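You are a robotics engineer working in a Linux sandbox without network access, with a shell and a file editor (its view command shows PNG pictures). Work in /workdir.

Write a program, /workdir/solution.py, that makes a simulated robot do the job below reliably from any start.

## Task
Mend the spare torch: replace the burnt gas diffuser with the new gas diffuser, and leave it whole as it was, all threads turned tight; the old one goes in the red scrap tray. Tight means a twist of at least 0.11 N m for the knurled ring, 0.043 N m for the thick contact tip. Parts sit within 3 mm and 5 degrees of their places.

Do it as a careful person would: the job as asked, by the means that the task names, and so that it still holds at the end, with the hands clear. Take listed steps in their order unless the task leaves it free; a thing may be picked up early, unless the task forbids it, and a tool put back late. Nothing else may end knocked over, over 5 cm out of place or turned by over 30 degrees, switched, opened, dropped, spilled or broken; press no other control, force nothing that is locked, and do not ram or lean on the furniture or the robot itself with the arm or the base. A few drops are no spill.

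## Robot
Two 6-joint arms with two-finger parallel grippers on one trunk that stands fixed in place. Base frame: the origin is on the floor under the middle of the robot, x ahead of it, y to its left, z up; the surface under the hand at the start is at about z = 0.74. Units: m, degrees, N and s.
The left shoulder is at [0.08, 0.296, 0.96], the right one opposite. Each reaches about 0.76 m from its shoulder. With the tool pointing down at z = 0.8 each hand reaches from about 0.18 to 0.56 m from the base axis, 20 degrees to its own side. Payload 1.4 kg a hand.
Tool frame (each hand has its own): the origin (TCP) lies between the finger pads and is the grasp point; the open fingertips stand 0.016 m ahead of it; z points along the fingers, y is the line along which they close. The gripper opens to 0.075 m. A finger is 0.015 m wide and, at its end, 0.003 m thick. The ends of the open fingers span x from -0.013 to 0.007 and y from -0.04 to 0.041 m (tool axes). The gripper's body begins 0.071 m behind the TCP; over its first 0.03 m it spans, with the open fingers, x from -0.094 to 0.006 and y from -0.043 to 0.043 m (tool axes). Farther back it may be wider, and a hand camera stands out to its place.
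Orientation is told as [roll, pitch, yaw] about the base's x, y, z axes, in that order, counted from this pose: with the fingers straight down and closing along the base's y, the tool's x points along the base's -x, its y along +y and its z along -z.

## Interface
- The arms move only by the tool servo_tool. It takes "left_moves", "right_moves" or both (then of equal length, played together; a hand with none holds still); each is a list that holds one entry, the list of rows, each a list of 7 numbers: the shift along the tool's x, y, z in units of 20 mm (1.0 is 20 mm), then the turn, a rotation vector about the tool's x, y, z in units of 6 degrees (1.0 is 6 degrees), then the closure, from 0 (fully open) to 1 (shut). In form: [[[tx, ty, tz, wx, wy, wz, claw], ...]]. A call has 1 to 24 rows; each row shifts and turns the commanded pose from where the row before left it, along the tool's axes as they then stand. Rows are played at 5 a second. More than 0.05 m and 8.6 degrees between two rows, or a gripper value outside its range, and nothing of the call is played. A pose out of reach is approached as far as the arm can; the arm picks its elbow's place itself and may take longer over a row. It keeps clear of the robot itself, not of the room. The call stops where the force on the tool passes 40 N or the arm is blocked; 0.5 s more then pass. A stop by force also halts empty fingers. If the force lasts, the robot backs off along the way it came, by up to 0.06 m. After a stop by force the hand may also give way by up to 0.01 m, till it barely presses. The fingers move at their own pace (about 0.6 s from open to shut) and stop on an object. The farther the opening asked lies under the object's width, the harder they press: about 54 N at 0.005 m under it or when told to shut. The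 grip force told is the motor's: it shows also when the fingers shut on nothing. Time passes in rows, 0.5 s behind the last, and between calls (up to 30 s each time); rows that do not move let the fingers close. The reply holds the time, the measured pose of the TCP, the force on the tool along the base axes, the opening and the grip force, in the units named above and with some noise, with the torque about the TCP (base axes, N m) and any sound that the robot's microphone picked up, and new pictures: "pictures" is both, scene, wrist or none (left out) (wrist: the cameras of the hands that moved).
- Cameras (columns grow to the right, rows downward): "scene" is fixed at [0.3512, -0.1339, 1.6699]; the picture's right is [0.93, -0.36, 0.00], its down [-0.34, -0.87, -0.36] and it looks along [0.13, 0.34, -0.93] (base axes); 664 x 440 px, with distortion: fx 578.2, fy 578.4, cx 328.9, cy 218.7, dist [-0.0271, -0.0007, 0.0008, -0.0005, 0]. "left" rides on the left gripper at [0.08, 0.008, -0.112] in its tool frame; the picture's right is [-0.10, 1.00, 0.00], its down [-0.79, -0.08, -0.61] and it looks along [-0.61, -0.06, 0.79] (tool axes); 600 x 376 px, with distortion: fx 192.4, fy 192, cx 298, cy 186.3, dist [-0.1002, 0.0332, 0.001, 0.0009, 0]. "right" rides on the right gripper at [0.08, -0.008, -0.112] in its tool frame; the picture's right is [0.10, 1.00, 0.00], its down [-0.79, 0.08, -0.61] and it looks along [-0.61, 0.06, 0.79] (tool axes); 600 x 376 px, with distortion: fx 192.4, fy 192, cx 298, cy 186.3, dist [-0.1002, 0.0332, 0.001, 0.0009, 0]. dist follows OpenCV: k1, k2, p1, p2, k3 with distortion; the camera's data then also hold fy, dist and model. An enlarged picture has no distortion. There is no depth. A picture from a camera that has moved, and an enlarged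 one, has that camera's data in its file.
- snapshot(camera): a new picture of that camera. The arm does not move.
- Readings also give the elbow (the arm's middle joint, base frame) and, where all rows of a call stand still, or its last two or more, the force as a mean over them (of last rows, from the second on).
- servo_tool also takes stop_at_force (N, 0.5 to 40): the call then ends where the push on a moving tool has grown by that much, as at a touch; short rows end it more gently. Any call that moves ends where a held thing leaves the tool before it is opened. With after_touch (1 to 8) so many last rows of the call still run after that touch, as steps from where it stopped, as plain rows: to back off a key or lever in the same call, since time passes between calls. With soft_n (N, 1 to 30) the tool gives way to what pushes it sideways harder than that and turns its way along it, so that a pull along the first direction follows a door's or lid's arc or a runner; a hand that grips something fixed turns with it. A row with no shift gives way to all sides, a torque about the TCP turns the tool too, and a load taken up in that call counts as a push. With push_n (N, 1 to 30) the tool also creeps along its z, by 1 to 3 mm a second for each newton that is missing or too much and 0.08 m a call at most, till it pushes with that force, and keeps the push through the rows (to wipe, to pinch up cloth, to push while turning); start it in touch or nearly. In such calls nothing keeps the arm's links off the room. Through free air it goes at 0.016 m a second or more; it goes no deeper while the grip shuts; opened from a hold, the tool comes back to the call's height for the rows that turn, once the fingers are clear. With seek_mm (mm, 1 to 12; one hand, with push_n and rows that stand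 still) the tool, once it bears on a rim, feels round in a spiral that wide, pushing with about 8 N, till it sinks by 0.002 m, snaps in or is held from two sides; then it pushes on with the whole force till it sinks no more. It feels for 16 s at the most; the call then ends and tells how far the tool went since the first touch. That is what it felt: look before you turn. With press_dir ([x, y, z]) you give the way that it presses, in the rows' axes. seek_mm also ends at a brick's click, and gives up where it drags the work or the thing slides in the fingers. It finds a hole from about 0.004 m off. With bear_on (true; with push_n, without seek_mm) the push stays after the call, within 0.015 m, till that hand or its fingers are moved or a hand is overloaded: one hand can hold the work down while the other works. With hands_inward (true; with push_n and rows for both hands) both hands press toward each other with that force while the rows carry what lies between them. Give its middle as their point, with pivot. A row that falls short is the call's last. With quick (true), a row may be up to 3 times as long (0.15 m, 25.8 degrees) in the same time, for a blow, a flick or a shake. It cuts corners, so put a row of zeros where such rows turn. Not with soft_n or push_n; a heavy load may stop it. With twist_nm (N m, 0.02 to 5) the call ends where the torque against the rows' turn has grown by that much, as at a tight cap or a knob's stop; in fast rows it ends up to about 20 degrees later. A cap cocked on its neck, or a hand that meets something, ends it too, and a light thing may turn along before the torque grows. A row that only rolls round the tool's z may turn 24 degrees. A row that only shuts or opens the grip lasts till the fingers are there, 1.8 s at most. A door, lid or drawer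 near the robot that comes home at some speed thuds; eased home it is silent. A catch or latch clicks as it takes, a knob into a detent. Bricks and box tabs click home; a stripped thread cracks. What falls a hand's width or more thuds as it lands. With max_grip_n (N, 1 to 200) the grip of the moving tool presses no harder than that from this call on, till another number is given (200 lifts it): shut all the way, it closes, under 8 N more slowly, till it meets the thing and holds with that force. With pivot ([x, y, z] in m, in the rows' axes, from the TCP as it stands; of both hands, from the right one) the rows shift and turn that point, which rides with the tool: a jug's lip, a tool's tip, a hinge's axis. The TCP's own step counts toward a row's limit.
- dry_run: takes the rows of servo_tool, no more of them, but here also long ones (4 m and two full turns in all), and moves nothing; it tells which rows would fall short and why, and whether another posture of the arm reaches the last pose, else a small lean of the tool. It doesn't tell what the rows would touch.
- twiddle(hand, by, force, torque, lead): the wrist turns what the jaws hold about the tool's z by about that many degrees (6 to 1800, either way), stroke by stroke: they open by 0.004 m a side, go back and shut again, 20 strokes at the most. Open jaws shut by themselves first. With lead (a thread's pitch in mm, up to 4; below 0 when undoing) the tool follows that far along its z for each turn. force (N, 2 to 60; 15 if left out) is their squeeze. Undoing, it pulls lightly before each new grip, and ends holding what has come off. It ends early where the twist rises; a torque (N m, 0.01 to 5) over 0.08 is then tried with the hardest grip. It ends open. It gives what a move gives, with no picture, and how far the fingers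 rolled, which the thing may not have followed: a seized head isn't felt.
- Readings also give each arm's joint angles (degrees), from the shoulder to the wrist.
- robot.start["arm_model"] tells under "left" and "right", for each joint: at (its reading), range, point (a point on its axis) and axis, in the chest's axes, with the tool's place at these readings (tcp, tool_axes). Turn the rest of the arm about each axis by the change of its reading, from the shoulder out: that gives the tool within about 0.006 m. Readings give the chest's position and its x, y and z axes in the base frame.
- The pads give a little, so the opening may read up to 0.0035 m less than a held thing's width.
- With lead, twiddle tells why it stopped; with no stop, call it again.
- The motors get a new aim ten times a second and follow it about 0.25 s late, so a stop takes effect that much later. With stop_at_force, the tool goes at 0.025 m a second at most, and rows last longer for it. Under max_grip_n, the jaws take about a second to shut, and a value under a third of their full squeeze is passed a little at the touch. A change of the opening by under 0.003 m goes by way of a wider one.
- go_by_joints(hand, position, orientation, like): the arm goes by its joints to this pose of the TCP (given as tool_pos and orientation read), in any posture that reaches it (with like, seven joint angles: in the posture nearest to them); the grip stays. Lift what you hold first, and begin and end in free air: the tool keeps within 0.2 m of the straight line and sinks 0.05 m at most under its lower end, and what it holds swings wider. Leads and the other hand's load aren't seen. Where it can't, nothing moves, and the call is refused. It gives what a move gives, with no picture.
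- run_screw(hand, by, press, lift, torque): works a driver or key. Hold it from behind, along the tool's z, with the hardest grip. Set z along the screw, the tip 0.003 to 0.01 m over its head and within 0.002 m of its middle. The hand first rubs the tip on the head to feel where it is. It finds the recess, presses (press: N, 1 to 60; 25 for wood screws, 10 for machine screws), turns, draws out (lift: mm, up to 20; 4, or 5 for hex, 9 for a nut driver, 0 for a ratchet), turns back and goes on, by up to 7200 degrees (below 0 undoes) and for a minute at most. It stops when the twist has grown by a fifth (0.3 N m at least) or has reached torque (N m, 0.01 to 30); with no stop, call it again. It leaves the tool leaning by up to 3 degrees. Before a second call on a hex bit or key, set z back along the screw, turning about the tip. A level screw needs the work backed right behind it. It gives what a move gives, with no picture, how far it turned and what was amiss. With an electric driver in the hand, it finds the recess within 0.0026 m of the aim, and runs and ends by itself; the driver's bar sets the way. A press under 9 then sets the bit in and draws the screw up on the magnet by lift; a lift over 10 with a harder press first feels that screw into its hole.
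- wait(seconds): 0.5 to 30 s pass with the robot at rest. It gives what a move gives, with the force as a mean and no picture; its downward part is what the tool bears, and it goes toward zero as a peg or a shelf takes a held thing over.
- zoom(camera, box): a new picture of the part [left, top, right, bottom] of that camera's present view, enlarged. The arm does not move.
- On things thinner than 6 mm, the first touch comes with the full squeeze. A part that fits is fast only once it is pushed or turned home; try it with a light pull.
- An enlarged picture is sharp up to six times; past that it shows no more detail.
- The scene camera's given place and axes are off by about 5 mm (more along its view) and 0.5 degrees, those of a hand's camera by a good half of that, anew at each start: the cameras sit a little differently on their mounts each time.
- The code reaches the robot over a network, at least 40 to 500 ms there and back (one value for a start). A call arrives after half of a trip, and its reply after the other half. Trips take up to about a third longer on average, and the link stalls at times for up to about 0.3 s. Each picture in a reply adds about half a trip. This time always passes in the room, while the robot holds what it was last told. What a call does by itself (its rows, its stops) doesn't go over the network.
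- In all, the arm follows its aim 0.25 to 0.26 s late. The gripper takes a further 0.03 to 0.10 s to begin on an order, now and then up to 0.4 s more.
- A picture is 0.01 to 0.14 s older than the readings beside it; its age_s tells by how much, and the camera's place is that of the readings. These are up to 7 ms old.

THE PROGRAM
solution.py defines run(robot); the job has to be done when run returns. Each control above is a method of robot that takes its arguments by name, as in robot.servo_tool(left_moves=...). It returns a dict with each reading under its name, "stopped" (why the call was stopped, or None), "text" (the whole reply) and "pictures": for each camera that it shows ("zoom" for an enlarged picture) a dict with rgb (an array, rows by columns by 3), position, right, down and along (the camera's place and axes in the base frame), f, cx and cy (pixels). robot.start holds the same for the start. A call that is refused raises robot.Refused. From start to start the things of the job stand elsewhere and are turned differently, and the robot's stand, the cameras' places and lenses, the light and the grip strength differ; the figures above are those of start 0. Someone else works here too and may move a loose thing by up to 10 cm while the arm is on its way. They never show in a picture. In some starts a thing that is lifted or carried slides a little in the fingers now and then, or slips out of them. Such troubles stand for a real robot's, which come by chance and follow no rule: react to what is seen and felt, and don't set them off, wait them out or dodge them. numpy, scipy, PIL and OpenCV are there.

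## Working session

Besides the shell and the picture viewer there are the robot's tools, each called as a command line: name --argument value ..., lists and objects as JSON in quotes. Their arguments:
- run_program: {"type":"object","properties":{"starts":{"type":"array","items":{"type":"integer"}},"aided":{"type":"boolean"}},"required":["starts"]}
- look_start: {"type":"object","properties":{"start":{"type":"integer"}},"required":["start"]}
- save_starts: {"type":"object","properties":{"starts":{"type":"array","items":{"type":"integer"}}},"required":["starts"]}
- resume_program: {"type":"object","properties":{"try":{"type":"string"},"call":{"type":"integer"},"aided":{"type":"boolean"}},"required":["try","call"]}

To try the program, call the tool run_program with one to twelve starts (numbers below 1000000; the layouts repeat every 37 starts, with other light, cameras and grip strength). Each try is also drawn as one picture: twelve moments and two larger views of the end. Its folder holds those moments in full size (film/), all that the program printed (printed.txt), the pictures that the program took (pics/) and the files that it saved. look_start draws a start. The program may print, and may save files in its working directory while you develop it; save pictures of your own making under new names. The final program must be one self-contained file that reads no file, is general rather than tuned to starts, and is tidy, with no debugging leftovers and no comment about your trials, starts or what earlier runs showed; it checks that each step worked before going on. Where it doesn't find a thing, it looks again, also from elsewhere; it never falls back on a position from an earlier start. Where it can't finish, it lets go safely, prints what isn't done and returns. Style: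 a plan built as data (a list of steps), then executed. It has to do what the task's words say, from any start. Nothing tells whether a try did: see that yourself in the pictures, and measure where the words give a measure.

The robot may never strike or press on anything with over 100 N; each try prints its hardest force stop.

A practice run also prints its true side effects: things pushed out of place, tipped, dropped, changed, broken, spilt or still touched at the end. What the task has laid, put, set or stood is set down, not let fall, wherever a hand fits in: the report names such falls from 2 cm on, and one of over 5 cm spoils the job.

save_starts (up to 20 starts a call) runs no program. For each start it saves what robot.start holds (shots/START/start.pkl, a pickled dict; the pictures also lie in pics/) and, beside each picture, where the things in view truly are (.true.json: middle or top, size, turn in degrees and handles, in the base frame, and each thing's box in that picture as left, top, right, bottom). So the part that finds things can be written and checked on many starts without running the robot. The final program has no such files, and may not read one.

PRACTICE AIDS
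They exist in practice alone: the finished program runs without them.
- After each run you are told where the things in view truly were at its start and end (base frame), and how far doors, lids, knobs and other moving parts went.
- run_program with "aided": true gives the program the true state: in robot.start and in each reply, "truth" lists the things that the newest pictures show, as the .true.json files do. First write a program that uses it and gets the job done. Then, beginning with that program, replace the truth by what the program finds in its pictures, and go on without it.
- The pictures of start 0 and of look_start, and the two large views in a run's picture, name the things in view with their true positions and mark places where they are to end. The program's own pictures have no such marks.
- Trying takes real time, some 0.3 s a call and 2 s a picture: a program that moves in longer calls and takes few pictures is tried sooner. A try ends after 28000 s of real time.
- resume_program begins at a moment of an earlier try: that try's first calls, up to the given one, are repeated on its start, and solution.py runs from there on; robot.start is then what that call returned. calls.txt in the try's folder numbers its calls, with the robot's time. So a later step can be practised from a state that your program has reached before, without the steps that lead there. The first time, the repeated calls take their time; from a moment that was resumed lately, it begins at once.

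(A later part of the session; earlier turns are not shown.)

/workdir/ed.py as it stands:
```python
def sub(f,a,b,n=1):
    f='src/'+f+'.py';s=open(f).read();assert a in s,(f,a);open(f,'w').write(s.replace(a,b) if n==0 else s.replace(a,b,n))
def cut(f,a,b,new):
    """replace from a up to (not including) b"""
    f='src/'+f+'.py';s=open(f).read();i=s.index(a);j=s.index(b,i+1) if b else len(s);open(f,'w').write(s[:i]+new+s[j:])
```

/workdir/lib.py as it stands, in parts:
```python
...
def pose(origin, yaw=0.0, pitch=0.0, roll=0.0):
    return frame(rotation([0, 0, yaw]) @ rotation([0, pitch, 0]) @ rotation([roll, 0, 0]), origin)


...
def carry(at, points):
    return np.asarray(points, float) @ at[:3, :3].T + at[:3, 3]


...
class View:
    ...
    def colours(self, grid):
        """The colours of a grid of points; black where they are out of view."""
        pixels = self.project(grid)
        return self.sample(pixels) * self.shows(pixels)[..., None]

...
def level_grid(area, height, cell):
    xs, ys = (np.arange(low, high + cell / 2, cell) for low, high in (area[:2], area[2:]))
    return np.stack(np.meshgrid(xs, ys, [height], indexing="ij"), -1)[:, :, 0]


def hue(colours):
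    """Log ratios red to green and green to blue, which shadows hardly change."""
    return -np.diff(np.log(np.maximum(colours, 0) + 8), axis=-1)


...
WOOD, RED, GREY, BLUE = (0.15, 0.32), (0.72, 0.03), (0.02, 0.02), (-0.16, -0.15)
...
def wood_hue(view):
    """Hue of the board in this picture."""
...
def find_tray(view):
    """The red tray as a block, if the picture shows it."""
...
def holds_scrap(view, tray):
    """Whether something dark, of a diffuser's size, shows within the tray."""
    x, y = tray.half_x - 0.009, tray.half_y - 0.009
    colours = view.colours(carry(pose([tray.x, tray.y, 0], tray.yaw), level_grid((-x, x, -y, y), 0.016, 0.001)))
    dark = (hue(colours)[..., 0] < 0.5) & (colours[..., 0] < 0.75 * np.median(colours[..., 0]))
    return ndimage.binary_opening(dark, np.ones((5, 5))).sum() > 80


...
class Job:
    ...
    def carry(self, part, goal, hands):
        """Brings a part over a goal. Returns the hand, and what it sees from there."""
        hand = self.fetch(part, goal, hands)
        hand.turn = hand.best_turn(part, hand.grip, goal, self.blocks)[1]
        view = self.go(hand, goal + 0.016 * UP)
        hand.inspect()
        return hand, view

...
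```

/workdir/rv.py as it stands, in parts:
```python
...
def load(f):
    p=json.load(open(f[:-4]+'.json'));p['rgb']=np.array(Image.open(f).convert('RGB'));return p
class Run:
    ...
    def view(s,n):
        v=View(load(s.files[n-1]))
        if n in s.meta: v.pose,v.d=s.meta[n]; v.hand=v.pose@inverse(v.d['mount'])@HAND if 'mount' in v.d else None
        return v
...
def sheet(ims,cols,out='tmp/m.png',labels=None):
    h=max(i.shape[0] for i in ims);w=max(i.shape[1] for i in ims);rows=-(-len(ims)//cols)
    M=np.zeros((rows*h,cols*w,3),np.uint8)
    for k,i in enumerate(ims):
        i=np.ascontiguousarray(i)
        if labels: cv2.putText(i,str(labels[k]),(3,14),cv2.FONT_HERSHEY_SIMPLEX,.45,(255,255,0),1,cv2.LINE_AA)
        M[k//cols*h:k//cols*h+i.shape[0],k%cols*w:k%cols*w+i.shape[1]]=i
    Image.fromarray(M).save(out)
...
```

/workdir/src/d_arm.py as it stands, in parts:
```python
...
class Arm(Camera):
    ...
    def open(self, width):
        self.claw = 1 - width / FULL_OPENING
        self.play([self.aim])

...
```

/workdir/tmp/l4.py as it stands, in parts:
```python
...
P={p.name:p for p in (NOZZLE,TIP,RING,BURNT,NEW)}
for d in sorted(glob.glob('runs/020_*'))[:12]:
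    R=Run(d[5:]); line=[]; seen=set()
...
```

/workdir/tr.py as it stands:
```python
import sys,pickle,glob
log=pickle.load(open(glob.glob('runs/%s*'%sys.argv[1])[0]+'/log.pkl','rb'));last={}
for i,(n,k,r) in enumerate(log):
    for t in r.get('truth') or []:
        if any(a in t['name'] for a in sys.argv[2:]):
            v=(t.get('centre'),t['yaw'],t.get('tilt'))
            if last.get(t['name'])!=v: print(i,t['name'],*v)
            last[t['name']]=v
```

```bash
cd /workdir; cat > tmp/tq.py <<'E'
import sys,pickle,glob,re,numpy as np
d=glob.glob('runs/%s*'%sys.argv[1])[0]; name=sys.argv[2]; n=int(sys.argv[3])
log=pickle.load(open(d+'/log.pkl','rb'))
T=[int(l.split()[0][1:]) for l in open(d+'/dbg.txt') if ' tight ' in l]
e=T[0] if name=='ring' else T[-1]
spun={int(l.split()[0][1:]):l.split()[4:6] for l in open(d+'/dbg.txt') if ' spun ' in l}
for i in range(e-n,e+5):
    nm,k,r=log[i]
    t=[(t['centre'],t['yaw'],t['tilt']) for t in r.get('truth') or [] if name in t['name']]
    if 'left_ft_torque' in r: print(i,spun.get(i,''),r['left_joint angles'][6],r['left_ft_torque'],r['left_contact_force'],r['left_gripper_width'],*t)
E
python3 tmp/tq.py 025_start44 tip 26;  python3 tmp/tq.py 025_start38 tip 18
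```

```text
670 ['-104', '-1.99'] -100.9 [0.04, 0.01, 0.05] [-2.4, 3.3, -3.4] 0.0112 ([0.5, 0.051, 0.852], 159.0, 0)
671  -101.4 [0.0, 0.13, -0.03] [0.9, -0.9, -0.7] 0.0112 ([0.5, 0.051, 0.852], 158.0, 0)
672  -101.4 [-0.03, -0.02, -0.02] [-3.6, 2.3, -1.6] 0.0303 ([0.5, 0.051, 0.852], 158.0, 0)
673 ['100', '1.05'] 99.5 [-0.06, -0.01, -0.04] [1.9, -1.0, 0.0] 0.0303 ([0.5, 0.051, 0.852], 158.0, 0)
675  99.6 [-0.03, 0.05, 0.02] [6.2, -3.3, -0.3] 0.0303 ([0.5, 0.051, 0.852], 158.0, 0)
676  98.5 [0.02, -0.01, 0.01] [1.0, -1.1, -0.3] 0.0303 ([0.5, 0.051, 0.852], 158.0, 0)
677  99.7 [0.05, 0.05, -0.04] [0.3, -0.4, 0.8] 0.0303 ([0.5, 0.051, 0.852], 158.0, 0)
678  98.6 [-0.03, 0.0, 0.07] [-4.3, 2.5, -0.6] 0.0303 ([0.5, 0.051, 0.852], 158.0, 0)
679  98.7 [-0.01, 0.03, 0.02] [-0.7, 0.6, 0.9] 0.0303 ([0.5, 0.051, 0.852], 158.0, 0)
680  98.7 [0.02, 0.03, 0.01] [2.1, -2.0, 0.8] 0.0303 ([0.5, 0.051, 0.852], 158.0, 0)
682  99.4 [0.0, 0.07, -0.02] [2.8, -1.1, 0.2] 0.0303 ([0.5, 0.051, 0.852], 158.0, 0)
684  99.6 [0.11, 0.2, -0.04] [-1.4, 1.3, 0.0] 0.0116 ([0.5, 0.051, 0.852], 158.0, 0)
685 ['90', '-1.49'] 89.9 [0.0, 0.23, 0.02] [-2.4, 1.9, -1.9] 0.0116 ([0.5, 0.051, 0.852], 149.0, 0)
686 ['80', '-1.52'] 79.8 [0.12, 0.21, 0.05] [0.2, -0.3, -1.2] 0.0115 ([0.5, 0.051, 0.852], 139.0, 0)
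687 ['70', '-1.61'] 69.9 [0.13, 0.2, 0.08] [-0.8, 0.2, -1.2] 0.0115 ([0.5, 0.051, 0.852], 129.0, 0)
688 ['60', '-1.6'] 59.9 [0.16, 0.21, 0.08] [2.1, -0.9, 0.1] 0.0115 ([0.5, 0.051, 0.852], 118.0, 0)
689 ['50', '-1.58'] 50.0 [0.07, 0.09, 0.06] [-1.4, 0.1, -2.9] 0.0115 ([0.5, 0.051, 0.852], 108.0, 0)
690 ['40', '-1.42'] 40.0 [0.15, 0.09, 0.01] [-0.5, -0.8, -2.5] 0.0115 ([0.5, 0.051, 0.852], 98.0, 0)
691 ['30', '-1.58'] 30.4 [0.05, 0.08, 0.06] [0.5, -0.6, -0.7] 0.0115 ([0.5, 0.051, 0.852], 88.0, 0)
692 ['20', '-1.62'] 20.8 [0.05, 0.09, 0.07] [-0.2, 0.6, -2.8] 0.0115 ([0.5, 0.051, 0.852], 78.0, 0)
693 ['10', '-1.78'] 11.3 [0.02, 0.09, 0.07] [-2.9, 1.6, -3.8] 0.0115 ([0.5, 0.051, 0.852], 68.0, 0)
694 ['0', '-1.87'] 1.9 [-0.03, 0.11, 0.1] [-2.6, 2.8, -1.4] 0.0115 ([0.5, 0.051, 0.852], 59.0, 0)
695 ['-4', '-2.21'] -1.6 [0.1, -0.06, 0.13] [-3.6, 1.0, -1.4] 0.0115 ([0.5, 0.051, 0.852], 55.0, 0)
696 ['-8', '-2.13'] -5.6 [-0.08, 0.03, 0.17] [-2.6, 2.9, -1.2] 0.0115 ([0.5, 0.051, 0.852], 51.0, 0)
697  -5.9 [-0.1, 0.05, 0.07] [-0.9, 0.2, 0.3] 0.0115 ([0.5, 0.051, 0.852], 50.0, 0)
698  -5.9 [-0.01, 0.04, 0.0] [0.8, 0.5, -0.4] 0.0303 ([0.5, 0.051, 0.852], 51.0, 0)
699  -6.7 [-0.05, -0.01, 0.03] [2.3, -1.6, -0.9] 0.0303 ([0.5, 0.051, 0.852], 51.0, 0)
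523  -102.7 [0.04, 0.08, -0.07] [2.2, -1.3, -1.2] 0.0115 ([0.451, 0.1, 0.852], 94.0, 0)
524  -102.3 [0.02, 0.0, -0.04] [1.1, -0.4, 1.2] 0.0294 ([0.451, 0.1, 0.852], 94.0, 0)
525 ['100', '0.941'] 97.5 [-0.09, -0.03, -0.03] [0.9, 0.2, -0.1] 0.0294 ([0.451, 0.1, 0.852], 94.0, 0)
527  98.0 [0.03, 0.1, -0.06] [-0.4, -1.4, 0.5] 0.0114 ([0.451, 0.1, 0.852], 94.0, 0)
528 ['90', '-1.36'] 88.0 [-0.06, 0.23, 0.01] [0.1, 1.1, 0.4] 0.0113 ([0.451, 0.1, 0.852], 85.0, 0)
529 ['80', '-1.49'] 78.0 [0.05, 0.18, 0.09] [0.9, -0.8, -0.3] 0.0113 ([0.451, 0.1, 0.852], 75.0, 0)
530 ['70', '-1.52'] 68.0 [0.15, 0.16, 0.02] [0.6, -1.4, -2.3] 0.0113 ([0.451, 0.1, 0.852], 65.0, 0)
531 ['60', '-1.45'] 58.0 [0.2, 0.15, 0.03] [1.3, -2.1, -2.2] 0.0113 ([0.451, 0.1, 0.852], 55.0, 0)
532 ['50', '-1.36'] 48.0 [0.06, 0.15, 0.09] [1.3, -0.6, -1.0] 0.0113 ([0.451, 0.1, 0.852], 45.0, 0)
533 ['40', '-1.4'] 38.3 [0.08, 0.12, 0.06] [1.3, 0.5, -2.7] 0.0113 ([0.451, 0.1, 0.852], 35.0, 0)
534 ['30', '-1.37'] 28.5 [0.04, 0.05, 0.06] [1.2, -0.6, -2.0] 0.0112 ([0.451, 0.1, 0.852], 25.0, 0)
535 ['20', '-1.43'] 18.9 [0.06, 0.07, 0.05] [1.7, -0.9, 0.6] 0.0112 ([0.451, 0.1, 0.852], 15.0, 0)
536 ['10', '-1.5'] 9.4 [0.01, 0.05, 0.05] [-0.1, 0.2, -0.2] 0.0112 ([0.451, 0.1, 0.852], 5.0, 0)
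537 ['0', '-1.45'] -0.2 [0.02, 0.0, 0.06] [1.4, -0.3, -0.8] 0.0112 ([0.451, 0.1, 0.852], -5.0, 0)
538 ['-10', '-1.73'] -9.5 [-0.04, 0.07, 0.09] [1.8, -0.1, 0.5] 0.0112 ([0.451, 0.1, 0.852], -15.0, 0)
539 ['-20', '-1.8'] -19.0 [-0.06, -0.02, 0.11] [-0.4, 0.0, 0.9] 0.0112 ([0.451, 0.1, 0.852], -24.0, 0)
540 ['-24', '-2.19'] -22.5 [-0.09, 0.05, 0.14] [-0.3, 0.6, 0.8] 0.0112 ([0.451, 0.1, 0.852], -28.0, 0)
541 ['-28', '-2.12'] -26.4 [-0.12, 0.03, 0.15] [0.5, 0.8, 1.2] 0.0112 ([0.451, 0.1, 0.852], -32.0, 0)
542  -26.8 [-0.12, 0.08, -0.04] [0.6, -0.8, -0.5] 0.0112 ([0.451, 0.1, 0.852], -32.0, 0)
543  -26.8 [0.02, 0.05, 0.0] [0.9, -0.7, 0.3] 0.0301 ([0.451, 0.1, 0.852], -32.0, 0)
544  -27.6 [-0.04, 0.0, 0.03] [-0.3, -0.9, -2.4] 0.0301 ([0.451, 0.1, 0.852], -32.0, 0)
```

```bash
cd /workdir; cat > tmp/eng.py <<'E'
import sys,pickle,glob,re,numpy as np
for d in sorted(sum((glob.glob('runs/%s_*'%a) for a in sys.argv[1:]),[])):
    log=pickle.load(open(d+'/log.pkl','rb')); L=open(d+'/dbg.txt').readlines(); out=[]
    for name,a,b in (('ring','STEP 8 ','STEP 10 '),('tip','STEP 10 ','STEP 12 ')):
        try: i0=[i for i,l in enumerate(L) if a in l][0]; i1=[i for i,l in enumerate(L) if b in l][0]
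        except IndexError: continue
        c=lambda l:int(l.split()[0][1:])
        s=[c(l) for l in L[i0:i1] if ' spun ' in l][0]-1; e=c(L[i1])
        ys=[t['yaw'] for n,k,r in log[s:e] for t in r.get('truth') or [] if name in t['name']]
        dd=(np.diff(ys)+300)%360-300
        tl=[l for l in L[i0:i1] if ' tight ' in l]
        z=[t['centre'][2] for t in log[s][2]['truth'] if name in t['name']]
        out.append('%s z%s from %4d by %5d (%s)'%(name,z,ys[0],dd.sum(),tl[-1].split()[4] if tl else ''))
    print(d[5:].ljust(12),*out)
E
python3 tmp/eng.py 019 020 025;  python3 tmp/tq.py 025_start39 tip 16
```

```text
019_start1   ring z[0.834] from  -95 by -1099 (-0.0778) tip z[0.856] from  -31 by -1440 (-0.0111)
019_start10  ring z[0.834] from  -71 by -1093 (-0.0333) tip z[0.856] from  -27 by -1443 (-0.00556)
019_start11  ring z[0.834] from  -74 by -1094 (-0.0333) tip z[0.856] from  -32 by -1441 (0.00556)
019_start12 
019_start2   ring z[0.835] from  -69 by -1094 (-0.0333) tip z[0.856] from  -10 by -1441 (0.0667)
019_start3   ring z[0.834] from  -74 by -1095 (-0.0333) tip z[0.856] from  -31 by -1437 (0.0111)
019_start4   ring z[0.834] from  -69 by -1090 (-0.0444) tip z[0.856] from  -28 by -1442 (-0.0167)
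019_start40 
019_start5   ring z[0.834] from  -72 by -1092 (-0.0278) tip z[0.856] from  -30 by -1441 (0.0278)
019_start7   ring z[0.834] from  -71 by -1094 (-0.05) tip z[0.856] from  -31 by -1441 (0.00556)
019_start8   ring z[0.834] from  -67 by -1096 (-0.0611) tip z[0.856] from  -29 by -1442 (-0.0222)
019_start9  
020_start0   ring z[0.834] from  -66 by -1094 (-0.0444) tip z[0.856] from  -31 by -1442 (-0.00556)
020_start12  ring z[0.834] from  -76 by -1096 (-0.0222) tip z[0.856] from  -29 by -1441 (-0.00556)
020_start13  ring z[0.834] from  -66 by -1094 (-0.05) tip z[0.856] from  -30 by -1442 (-0.0167)
020_start14  ring z[0.834] from  -74 by -1092 (-0.0222) tip z[0.856] from  -31 by -1442 (-0.0167)
020_start15  ring z[0.834] from  -73 by -1095 (-0.0556) tip z[0.856] from  -29 by -1433 (0.0444)
020_start16  ring z[0.834] from  -74 by -1096 (-0.0389) tip z[0.856] from  -28 by -1440 (-4.23e-15)
020_start17  ring z[0.834] from  -72 by -1094 (-0.0667) tip z[0.856] from  -33 by -1441 (-0.00556)
020_start18  ring z[0.834] from  -73 by -1092 (-0.0389) tip z[0.856] from  -32 by -1441 (-0.0333)
020_start19  ring z[0.834] from  -74 by -1094 (-0.0222) tip z[0.856] from  -32 by -1441 (-0.0222)
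020_start40  ring z[0.834] from  -73 by -1093 (-0.0333) tip z[0.856] from  -24 by -1441 (-4.17e-15)
020_start6   ring z[0.834] from  -62 by -1095 (-0.0444) tip z[0.856] from  -32 by -1441 (-0.0278)
020_start9   ring z[0.834] from  -71 by -1096 (-0.0389) tip z[0.856] from  -28 by -1441 (0.0278)
025_start18 
025_start37  ring z[0.834] from  -70 by -1094 (-0.0556) tip z[0.856] from  -28 by -1441 (0.0111)
025_start38  ring z[0.834] from  -73 by -1096 (-0.0389) tip z[0.856] from  -32 by -1440 (0.0222)
025_start39  ring z[0.834] from  -60 by -1099 (-0.0833) tip z[0.856] from   12 by -1436 (0.172)
025_start41  ring z[0.834] from  -73 by -1091 (-0.0611) tip z[0.856] from  -30 by -1441 (-0.0111)
025_start42  ring z[0.834] from  -87 by -1093 (-0.0722) tip z[0.856] from  -33 by -1441 (0.0167)
025_start43  ring z[0.834] from  -73 by -1094 (-0.0111) tip z[0.856] from  -26 by -1442 (-0.0111)
025_start44  ring z[0.834] from  -74 by -1094 (-0.0222) tip z[0.856] from   50 by -1439 (0.0667)
025_start45  ring z[0.834] from  -69 by -1096 (-0.0611) tip z[0.856] from  -26 by -1442 (-4.23e-15)
025_start46  ring z[0.834] from  -71 by -1092 (-0.0333) tip z[0.856] from  -29 by -1442 (-0.00556)
025_start47  ring z[0.834] from  -68 by -1090 (-0.0278) tip z[0.856] from  -30 by -1441 (-0.0167)
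025_start48  ring z[0.834] from -173 by -1093 (-0.0389) tip z[0.856] from  -33 by -1441 (-0.0167)
637 ['-104', '-1.35'] -102.3 [0.14, 0.34, 0.05] [2.8, -1.9, 2.2] 0.0115 ([0.5, 0.051, 0.852], 92.0, 0)
638  -102.6 [0.22, 0.27, -0.02] [0.5, -1.0, 0.1] 0.0115 ([0.5, 0.051, 0.852], 91.0, 0)
639  -102.6 [-0.02, 0.03, -0.04] [0.2, 0.3, 0.1] 0.0297 ([0.5, 0.051, 0.852], 91.0, 0)
640 ['100', '0.847'] 98.8 [-0.02, 0.0, -0.05] [0.1, -1.1, -0.4] 0.0297 ([0.5, 0.051, 0.852], 91.0, 0)
642  98.8 [-0.04, -0.03, -0.02] [2.0, -0.8, 0.1] 0.0297 ([0.5, 0.051, 0.852], 91.0, 0)
643  98.8 [0.0, -0.01, -0.02] [1.4, -0.9, 0.0] 0.0297 ([0.5, 0.051, 0.852], 91.0, 0)
645  98.8 [0.09, 0.35, -0.02] [-0.7, 0.2, -0.7] 0.0115 ([0.5, 0.051, 0.852], 91.0, 0)
646 ['90', '-1.55'] 89.2 [0.19, 0.43, 0.03] [-0.1, -0.7, -2.0] 0.0115 ([0.5, 0.051, 0.852], 82.0, 0)
647 ['80', '-1.37'] 78.9 [0.25, 0.4, 0.04] [0.3, -1.0, -2.2] 0.0115 ([0.5, 0.051, 0.852], 71.0, 0)
648 ['70', '-1.42'] 68.9 [0.3, 0.34, 0.02] [-1.6, 0.4, -3.1] 0.0114 ([0.5, 0.051, 0.852], 61.0, 0)
649 ['60', '-1.36'] 58.9 [0.37, 0.32, 0.05] [0.1, -1.3, -2.8] 0.0114 ([0.5, 0.051, 0.852], 51.0, 0)
650 ['50', '-1.37'] 49.1 [0.21, 0.24, 0.04] [1.0, -1.3, -1.7] 0.0115 ([0.5, 0.051, 0.852], 40.0, 0)
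651 ['40', '-1.7'] 39.6 [0.3, 0.2, 0.06] [1.4, -1.5, -2.7] 0.0115 ([0.5, 0.051, 0.852], 30.0, 0)
652 ['30', '-1.57'] 29.7 [0.23, 0.13, 0.13] [2.1, -1.7, -1.1] 0.0114 ([0.5, 0.051, 0.852], 20.0, 0)
653 ['26', '-1.93'] 26.2 [0.25, 0.04, 0.14] [-2.1, -1.0, -3.0] 0.0113 ([0.5, 0.051, 0.852], 16.0, 0)
654  25.8 [0.2, 0.07, 0.0] [1.0, 0.1, 0.0] 0.0113 ([0.5, 0.051, 0.852], 16.0, 0)
655  25.8 [-0.03, 0.03, -0.02] [-0.5, -0.1, 0.2] 0.0304 ([0.5, 0.051, 0.852], 16.0, 0)
656  24.9 [0.01, -0.07, 0.02] [0.0, 0.8, -2.1] 0.0304 ([0.5, 0.051, 0.852], 16.0, 0)
```

```bash
cd /workdir; cat > tmp/curve.py <<'E'
import sys,pickle,glob,re,numpy as np
D={'ring':[],'tip':[]};U={'ring':[],'tip':[]}
for d in sorted(sum((glob.glob('runs/%s_*'%a) for a in sys.argv[1:]),[])):
    log=pickle.load(open(d+'/log.pkl','rb')); L=open(d+'/dbg.txt').readlines()
    for name,a,b in (('ring','STEP 8 ','STEP 10 '),('tip','STEP 10 ','STEP 12 ')):
        try: i0=[i for i,l in enumerate(L) if a in l][0]; i1=[i for i,l in enumerate(L) if b in l][0]
        except IndexError: continue
        c=lambda l:int(l.split()[0][1:])
        sp={c(l) for l in L[i0:i1] if ' spun ' in l and l.split()[4]!='100'}
        s=min(sp)-1; e=c(L[i1]); tot=0; last=None
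        for i in range(s,e):
            r=log[i][2]
            for t in r.get('truth') or []:
                if name in t['name']:
                    if last is not None: tot-=(t['yaw']-last+300)%360-300
                    last=t['yaw']
                    if i in sp: D[name].append((tot,r['left_ft_torque'][2]))
for name,full in (('ring',1080),('tip',1440)):
    A=np.array(D[name]); A[:,0]-=full
    print(name,'base %.3f sd %.3f'%(A[A[:,0]<-60,1].mean(),A[A[:,0]<-60,1].std()))
    print(' '.join('%d:%.3f(%d)'%(a,A[abs(A[:,0]-a)<=2,1].mean(),(abs(A[:,0]-a)<=2).sum()) for a in range(-45,21,5) if (abs(A[:,0]-a)<=2).any()))
E
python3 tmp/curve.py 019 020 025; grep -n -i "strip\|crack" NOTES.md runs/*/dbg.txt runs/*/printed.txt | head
```

```text
ring base 0.055 sd 0.021
-45:0.058(17) -40:0.062(14) -35:0.058(19) -30:0.054(14) -25:0.049(18) -20:0.063(14) -15:0.067(18) -10:0.081(15) -5:0.097(19) 0:0.129(25) 5:0.167(42) 10:0.207(54) 15:0.255(28) 20:0.335(2)
tip base 0.046 sd 0.021
-45:0.051(15) -40:0.051(17) -35:0.052(16) -30:0.053(16) -25:0.059(17) -20:0.070(15) -15:0.093(19) -10:0.103(27) -5:0.118(28) 0:0.154(63) 5:0.160(1)
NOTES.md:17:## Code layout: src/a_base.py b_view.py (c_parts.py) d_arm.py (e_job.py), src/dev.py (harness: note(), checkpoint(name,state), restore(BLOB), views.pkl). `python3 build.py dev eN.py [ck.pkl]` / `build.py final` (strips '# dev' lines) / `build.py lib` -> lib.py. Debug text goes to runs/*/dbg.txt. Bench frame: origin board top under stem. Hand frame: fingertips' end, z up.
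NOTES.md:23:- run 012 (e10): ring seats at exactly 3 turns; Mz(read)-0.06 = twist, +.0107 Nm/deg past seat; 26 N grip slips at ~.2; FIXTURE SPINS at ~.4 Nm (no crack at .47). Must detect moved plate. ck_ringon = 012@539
```

```bash
cd /workdir; sed -n '/STEP 6/,$p' runs/025_start18/dbg.txt | grep "tray\|plate\|make_out\|spot" | grep -v TROUBLE | cut -c1-150 | head -14; cat > tmp/h1.py <<'E'
import sys,re,time; sys.path.insert(0,'.')
from rv import *
ims=[];lab=[]
for d in sorted(glob.glob('runs/025_*')+glob.glob('runs/020_*')):
    R=Run(d[5:]); L=open(d+'/dbg.txt').readlines()
    i0=[i for i,l in enumerate(L) if 'STEP 6' in l][0]
    ps=[3,[int(l.split()[1][1:]) for l in L[i0:] if ' plate ' in l and 'TROU' not in l][-1]]
    o=[]
    for p in ps:
        v=R.view(p)
        for _ in range(2): red,blue=np.subtract(WOOD,wood_hue(v)); v.rgb=v.rgb*np.exp([red,0,-blue],dtype=np.float32)
        tray=find_tray(v); x, y = tray.half_x - 0.009, tray.half_y - 0.009
        c = v.colours(carry(pose([tray.x, tray.y, 0], tray.yaw), level_grid((-x, x, -y, y), 0.016, 0.001)))
        dark = (hue(c)[..., 0] < 0.5) & (c[..., 0] < 0.75 * np.median(c[..., 0]))
        h=hue(c)[...,0]; dull=h<np.median(h)-.22
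        o+=[ndimage.binary_opening(dark, np.ones((5, 5))).sum(),ndimage.binary_opening(dull, np.ones((5, 5))).sum(),ndimage.binary_opening(dull&(c[...,0]<np.median(c[...,0])), np.ones((5, 5))).sum(),'|']
        ims.append(cv2.resize(np.uint8(c.clip(0,255)),None,fx=1.4,fy=1.4)); lab.append(d[14:])
    print(d[5:],*o)
sheet(ims,10,labels=lab)
E
python3 tmp/h1.py
```

```text
#208 p60 366s STEP 6 put the burnt diffuser in the scrap tray
#229 p69 400s tray [9.23 -196.71 56. 46. 28. 69.44]
#240 p71 420s plate [4.5 -0.3 0. ] [0.35 -0.54 -0.13] [220 114]
#241 p72 420s make_out scene burnt diffuser [13.71 -190.49 0. ] [15.46 -193.64 11. ] [0. -0. 1.] 0.903
#241 p72 420s tray [9.72 -189.53 56. 46. 28. 70.02] False
#242 p73 420s plate [4.5 -0.3 0. ] [0.34 -0.54 -0.13] [220 115]
#243 p74 420s make_out scene burnt diffuser [15.46 -193.64 0. ] [15.52 -193.65 11. ] [0. -0. 1.] 0.903
#243 p74 420s tray [9.64 -189.5 56. 46. 28. 70.02] False
#250 p76 441s spot left burnt diffuser [15.52 -193.65 0. ] [18.39 -194.92 0. -0.01 0. ] 0.337
#254 p77 448s plate [4.5 -0.3 0. ] [0.33 -0.54 -0.14] [220 114]
#255 p78 448s make_out scene burnt diffuser [15.52 -193.65 0. ] [15.52 -193.64 11. ] [0. -0. 1.] 0.887
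#255 p78 448s tray [9.54 -188.35 56. 46. 28. 69.08] False
#262 p80 465s spot left burnt diffuser [15.52 -193.64 0. ] [18.22 -193.24 0. -0. 0.02] 0.418
#266 p81 473s plate [4.5 -0.3 0. ] [0.34 -0.53 -0.13] [220 115]
020_start0 0 0 0 | 453 365 365 |
020_start12 0 0 0 | 278 347 347 |
020_start13 0 0 0 | 313 384 384 |
020_start14 0 0 0 | 241 349 349 |
020_start15 0 0 0 | 196 221 221 |
020_start16 0 0 0 | 237 359 359 |
020_start17 0 143 143 | 302 512 505 |
020_start18 0 0 0 | 55 319 319 |
020_start19 0 0 0 | 329 386 386 |
020_start40 0 238 238 | 521 738 738 |
020_start6 0 352 221 | 324 851 629 |
020_start9 0 0 0 | 307 437 437 |
025_start18 0 0 0 | 0 379 379 |
025_start37 0 409 307 | 336 738 494 |
025_start38 0 0 0 | 306 480 480 |
025_start39 0 0 0 | 264 421 421 |
025_start41 0 0 0 | 261 373 373 |
025_start42 0 0 0 | 250 380 380 |
025_start43 0 310 299 | 293 679 632 |
025_start44 0 0 0 | 348 340 340 |
025_start45 0 0 0 | 135 181 181 |
025_start46 0 0 0 | 272 326 326 |
025_start47 0 0 0 | 287 434 434 |
025_start48 0 0 0 | 259 309 309 |
```

View /workdir/tmp/m.png

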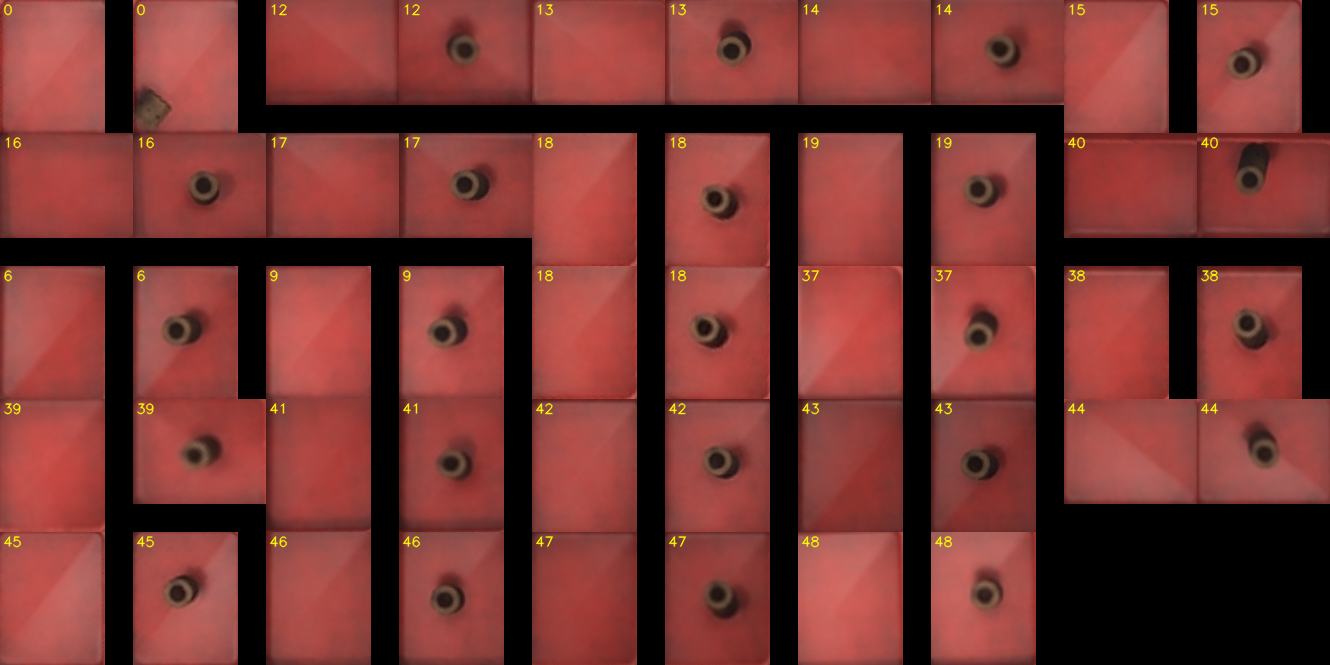

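```bash
cd /workdir; python3 - <<'E'
s=open('tmp/h1.py').read()
a=s.index("        o+=[");b=s.index("        ims.append")
s=s[:a]+"        r=c[...,0]-c[...,1]; o+=[ndimage.binary_opening(r<k*np.median(r),np.ones((5,5))).sum() for k in (.3,.4,.5)]+['|']\n"+s[b:]
open('tmp/h1.py','w').write(s)
E
python3 tmp/h1.py | paste - - 
```

```text
020_start0 0 0 0 | 131 382 483 |	020_start12 0 0 0 | 159 247 314 |
020_start13 0 0 0 | 141 357 411 |	020_start14 0 0 0 | 184 297 363 |
020_start15 0 0 0 | 132 291 359 |	020_start16 0 0 0 | 154 317 378 |
020_start17 0 0 0 | 239 403 453 |	020_start18 0 0 0 | 168 330 409 |
020_start19 0 0 0 | 131 337 400 |	020_start40 0 0 0 | 481 569 628 |
020_start6 0 0 0 | 202 372 440 |	020_start9 0 0 0 | 234 382 450 |
025_start18 0 0 0 | 184 336 408 |	025_start37 0 0 0 | 258 369 432 |
025_start38 0 0 0 | 277 400 481 |	025_start39 0 0 0 | 220 332 409 |
025_start41 0 0 25 | 126 294 364 |	025_start42 0 0 0 | 147 342 409 |
025_start43 0 0 0 | 224 366 430 |	025_start44 0 0 0 | 196 313 391 |
025_start45 0 0 0 | 116 299 364 |	025_start46 0 0 0 | 124 298 357 |
025_start47 0 0 0 | 247 364 443 |	025_start48 0 0 0 | 107 249 330 |
```

```bash
cd /workdir; python3 - <<'E'
from ed import *
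sub('c_parts','''    """Whether something dark, of a diffuser's size, shows within the tray."""''','''    """Whether something of a diffuser's size hides the tray's red floor."""''')
sub('c_parts','''    dark = (hue(colours)[..., 0] < 0.5) & (colours[..., 0] < 0.75 * np.median(colours[..., 0]))
    return ndimage.binary_opening(dark, np.ones((5, 5))).sum() > 80''','''    redness = colours[..., 0] - colours[..., 1]
    return ndimage.binary_opening((redness < 0.45 * np.median(redness)) & colours.any(-1), np.ones((5, 5))).sum() > 120''')
E
sed -n '/STEP 8/,/STEP 9/p' runs/025_start48/dbg.txt | grep "make_out\|spot\|TROUB\|fetch" | cut -c1-150 | head; python3 tr.py 025_start48 ring | awk '$1>200 && $1<320' | head -5; echo; sed -n '/STEP 1 /,/STEP 2/p' runs/025_start46/dbg.txt | grep -v "locate\|settle" | cut -c1-170 | head -16; python3 tr.py 025_start46 nozzle | head -8
cat > tmp/rel.py <<'E'
"""fall of parts at each release, and lowest scores"""
import sys,pickle,glob,re,numpy as np
for d in sorted(sum((glob.glob('runs/%s_*'%a) for a in sys.argv[1:]),[])):
    log=pickle.load(open(d+'/log.pkl','rb')); out=[]; prev=None
    for i,(n,k,r) in enumerate(log):
        if n!='servo_tool': continue
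        T={t['name']:t for t in r.get('truth') or []}
        if prev is not None:
            for s in('left','right'):
                if r[s+'_gripper_width']-prev[0][s+'_gripper_width']>.01:
                    for nm in T:
                        if nm in prev[1] and 'centre' in T[nm]:
                            dv=np.subtract(T[nm]['centre'],prev[1][nm]['centre'])*1e3
                            if abs(dv).max()>2.5: out.append('#%d %s %s'%(i,nm[:8],dv.round()))
        prev=(r,T)
    L=open(d+'/dbg.txt').readlines()
    sp=sorted((float(l.split()[-1]),l.split()[5]) for l in L if ' spot ' in l and 'TROU' not in l)[:2]
    os_=sorted((round(float(l.split()[-1])*float(l.split()[-2]),2),l.split()[5]) for l in L if ' on_stem ' in l and 'TROU' not in l)[:1]
    ap=max(float(l.split()[4]) for l in L if ' approached ' in l)
    print(d[5:],*sp,*os_,'leeway',ap,'wiggles',sum('wiggled' in l for l in L),*out)
E
python3 tmp/rel.py 025
```

```text
#268 p80 431s fetch left knurled ring 12 [0. -0. 0.]
#274 p82 440s spot left knurled ring [-95.46 139.49 -10. ] [-95.46 139.49 -10. -0. 0. ] 0
#274 p82 440s TROUBLE m(STEM_TOP), [self.main]) File "solution.py", line 1477, in fetch self.take(hand, part, grip, hand.best_turn(part, grip, places[
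#279 p84 447s make_out scene knurled ring [-95.46 139.49 -10. ] [-95.46 139.49 -4. ] [0. 0. 1.] 0
#280 p85 447s make_out scene knurled ring [4.5 -94.5 0. ] [9.62 -84.24 19.23] [-0.06 1. 0.02] 0.19
#281 p86 447s make_out scene knurled ring [4.5 -94.5 0. ] [-8.04 -78.86 6. ] [-0. -0. 1.] 0.153
#282 p87 447s make_out scene knurled ring [-96. 220.5 -10. ] [-96.84 220.19 -4. ] [0. -0. 1.] 0.817
#282 p87 447s fetch left knurled ring 4.61 [0. -0. 0.]
#288 p89 463s spot left knurled ring [-96.84 220.19 -10. ] [-91.84 227.97 -10. -0. 0. ] 0.069
#288 p89 463s TROUBLE m(STEM_TOP), [self.main]) File "solution.py", line 1477, in fetch self.take(hand, part, grip, hand.best_turn(part, grip, places[
272 knurled ring [0.355, 0.321, 0.746] -50.0 0
305 knurled ring [0.356, 0.321, 0.746] -51.0 0
307 knurled ring [0.357, 0.321, 0.765] -51.0 0
310 knurled ring [0.356, 0.321, 0.863] -51.0 0
311 knurled ring [0.356, 0.321, 0.864] -51.0 0

#8 p4 6s STEP 1 pull the nozzle off
#8 p4 6s fetch left nozzle 10.4 [0. 8. 0.]
#12 p5 21s mount [2.09 -2.36 0.59 0.01 0.17 -0.03]
#20 p8 38s errors [-0.01 -0.3 -0.22 -2.38 2.52 -0.19 0. 1.27 -0.15 3.85 9.92 -0. -0.01 0. -0. -0.02 0.03 0.05 -0. 0.01 0. -0.06 -0.53 -0.23 -0. -0. -0.03]
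#25 p10 44s on_stem left nozzle [-0.85 1.28 39.56] 0.618 0.999
#29 p12 51s approached 1.15 [-0.4 0.5 38. ] [0.8 0.7 69.2 -18.8 -8.2 0.1] foot [0.95 0.69 39.15] [-1.7 0.2 0.5] -0.03 46 0.1
#32 p13 55s grasped [0.9 0.7 68.9 -18.8 -8.2 0.1] foot [-0.4 0.5 38. ] [0.1 0.1 -0.2] 0 27.9 33.6
#33 p13 61s !! servo_tool None ['heard: pop']
#34 p13 63s slid [-0.52 0.85 139. ] [-2.3 1.5 161.8 -18.9 -6.9 -0. ] foot [-4.35 1.47 130.95] [0.4 0.1 -3.2] 0.01 22.1 29.2
#35 p14 63s TROUBLE ) File "solution.py", line 1478, in fetch self.lift(hand) ~~~~~~~~~^^^^^^ File "solution.py", line 1465, in lift hand.inspect() ~~~~~~~~~~~~^^ File "s
#42 p15 72s plate [4.5 3.7 0. ] [0.34 -0.68 0. ] [206 115]
#43 p16 72s on_stem scene nozzle [1.91 -1.45 39.28] 0.477 0.904
#43 p16 72s tray [-50.4 -211.2 56. 46. 28. 26.57] False
#43 p16 72s fetch left nozzle 10.4 [0. 8. 0.]
#49 p18 82s on_stem left nozzle [-1.22 1.93 40.71] 0.444 1
#54 p20 92s approached 1.15 [-0.31 1.1 38. ] [-0.9 1.6 67.8 -18.5 -7.8 -0.1] foot [-1.01 1.55 37.82] [-2.1 0.6 0.7] 0.04 45.9 0.1
0 copper nozzle [0.452, 0.15, 0.831] -90.0 0
33 copper nozzle [0.446, 0.152, 0.866] -92.0 6
34 copper nozzle [0.445, 0.152, 0.876] -92.0 5
38 copper nozzle [0.455, 0.149, 0.841] -92.0 3
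56 copper nozzle [0.454, 0.149, 0.841] -92.0 3
58 copper nozzle [0.45, 0.151, 0.922] -92.0 5
59 copper nozzle [0.45, 0.151, 0.933] -92.0 5
62 copper nozzle [0.447, 0.152, 0.938] -93.0 6
025_start18 (0.337, 'burnt') (0.391, 'burnt') (0.54, 'burnt') leeway 1.15 wiggles 0
025_start37 (0.574, 'contact') (0.595, 'new') (0.51, 'burnt') leeway 1.7 wiggles 0
025_start38 (0.576, 'new') (0.614, 'nozzle') (0.59, 'nozzle') leeway 1.4 wiggles 2
025_start39 (0.617, 'nozzle') (0.654, 'burnt') (0.53, 'burnt') leeway 1.4 wiggles 1
025_start41 (0.715, 'nozzle') (0.732, 'nozzle') (0.53, 'burnt') leeway 1.4 wiggles 0
025_start42 (0.00995, 'knurled') (0.621, 'nozzle') (0.58, 'burnt') leeway 1.15 wiggles 0
025_start43 (0.604, 'nozzle') (0.689, 'nozzle') (0.58, 'burnt') leeway 1.4 wiggles 1
025_start44 (0.571, 'nozzle') (0.584, 'burnt') (0.49, 'burnt') leeway 1.4 wiggles 5
025_start45 (0.618, 'nozzle') (0.703, 'new') (0.59, 'burnt') leeway 1.4 wiggles 0 #228 burnt ga [-2.  1. -4.]
025_start46 (0.689, 'nozzle') (0.7, 'nozzle') (0.43, 'nozzle') leeway 1.4 wiggles 1 #38 copper n [ 10.  -3. -35.] #72 copper n [-7. -3. -2.]
025_start47 (0.645, 'contact') (0.692, 'nozzle') (0.59, 'burnt') leeway 1.15 wiggles 0
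025_start48 (0.0, 'knurled') (0.069, 'knurled') (0.53, 'nozzle') leeway 1.4 wiggles 0
```

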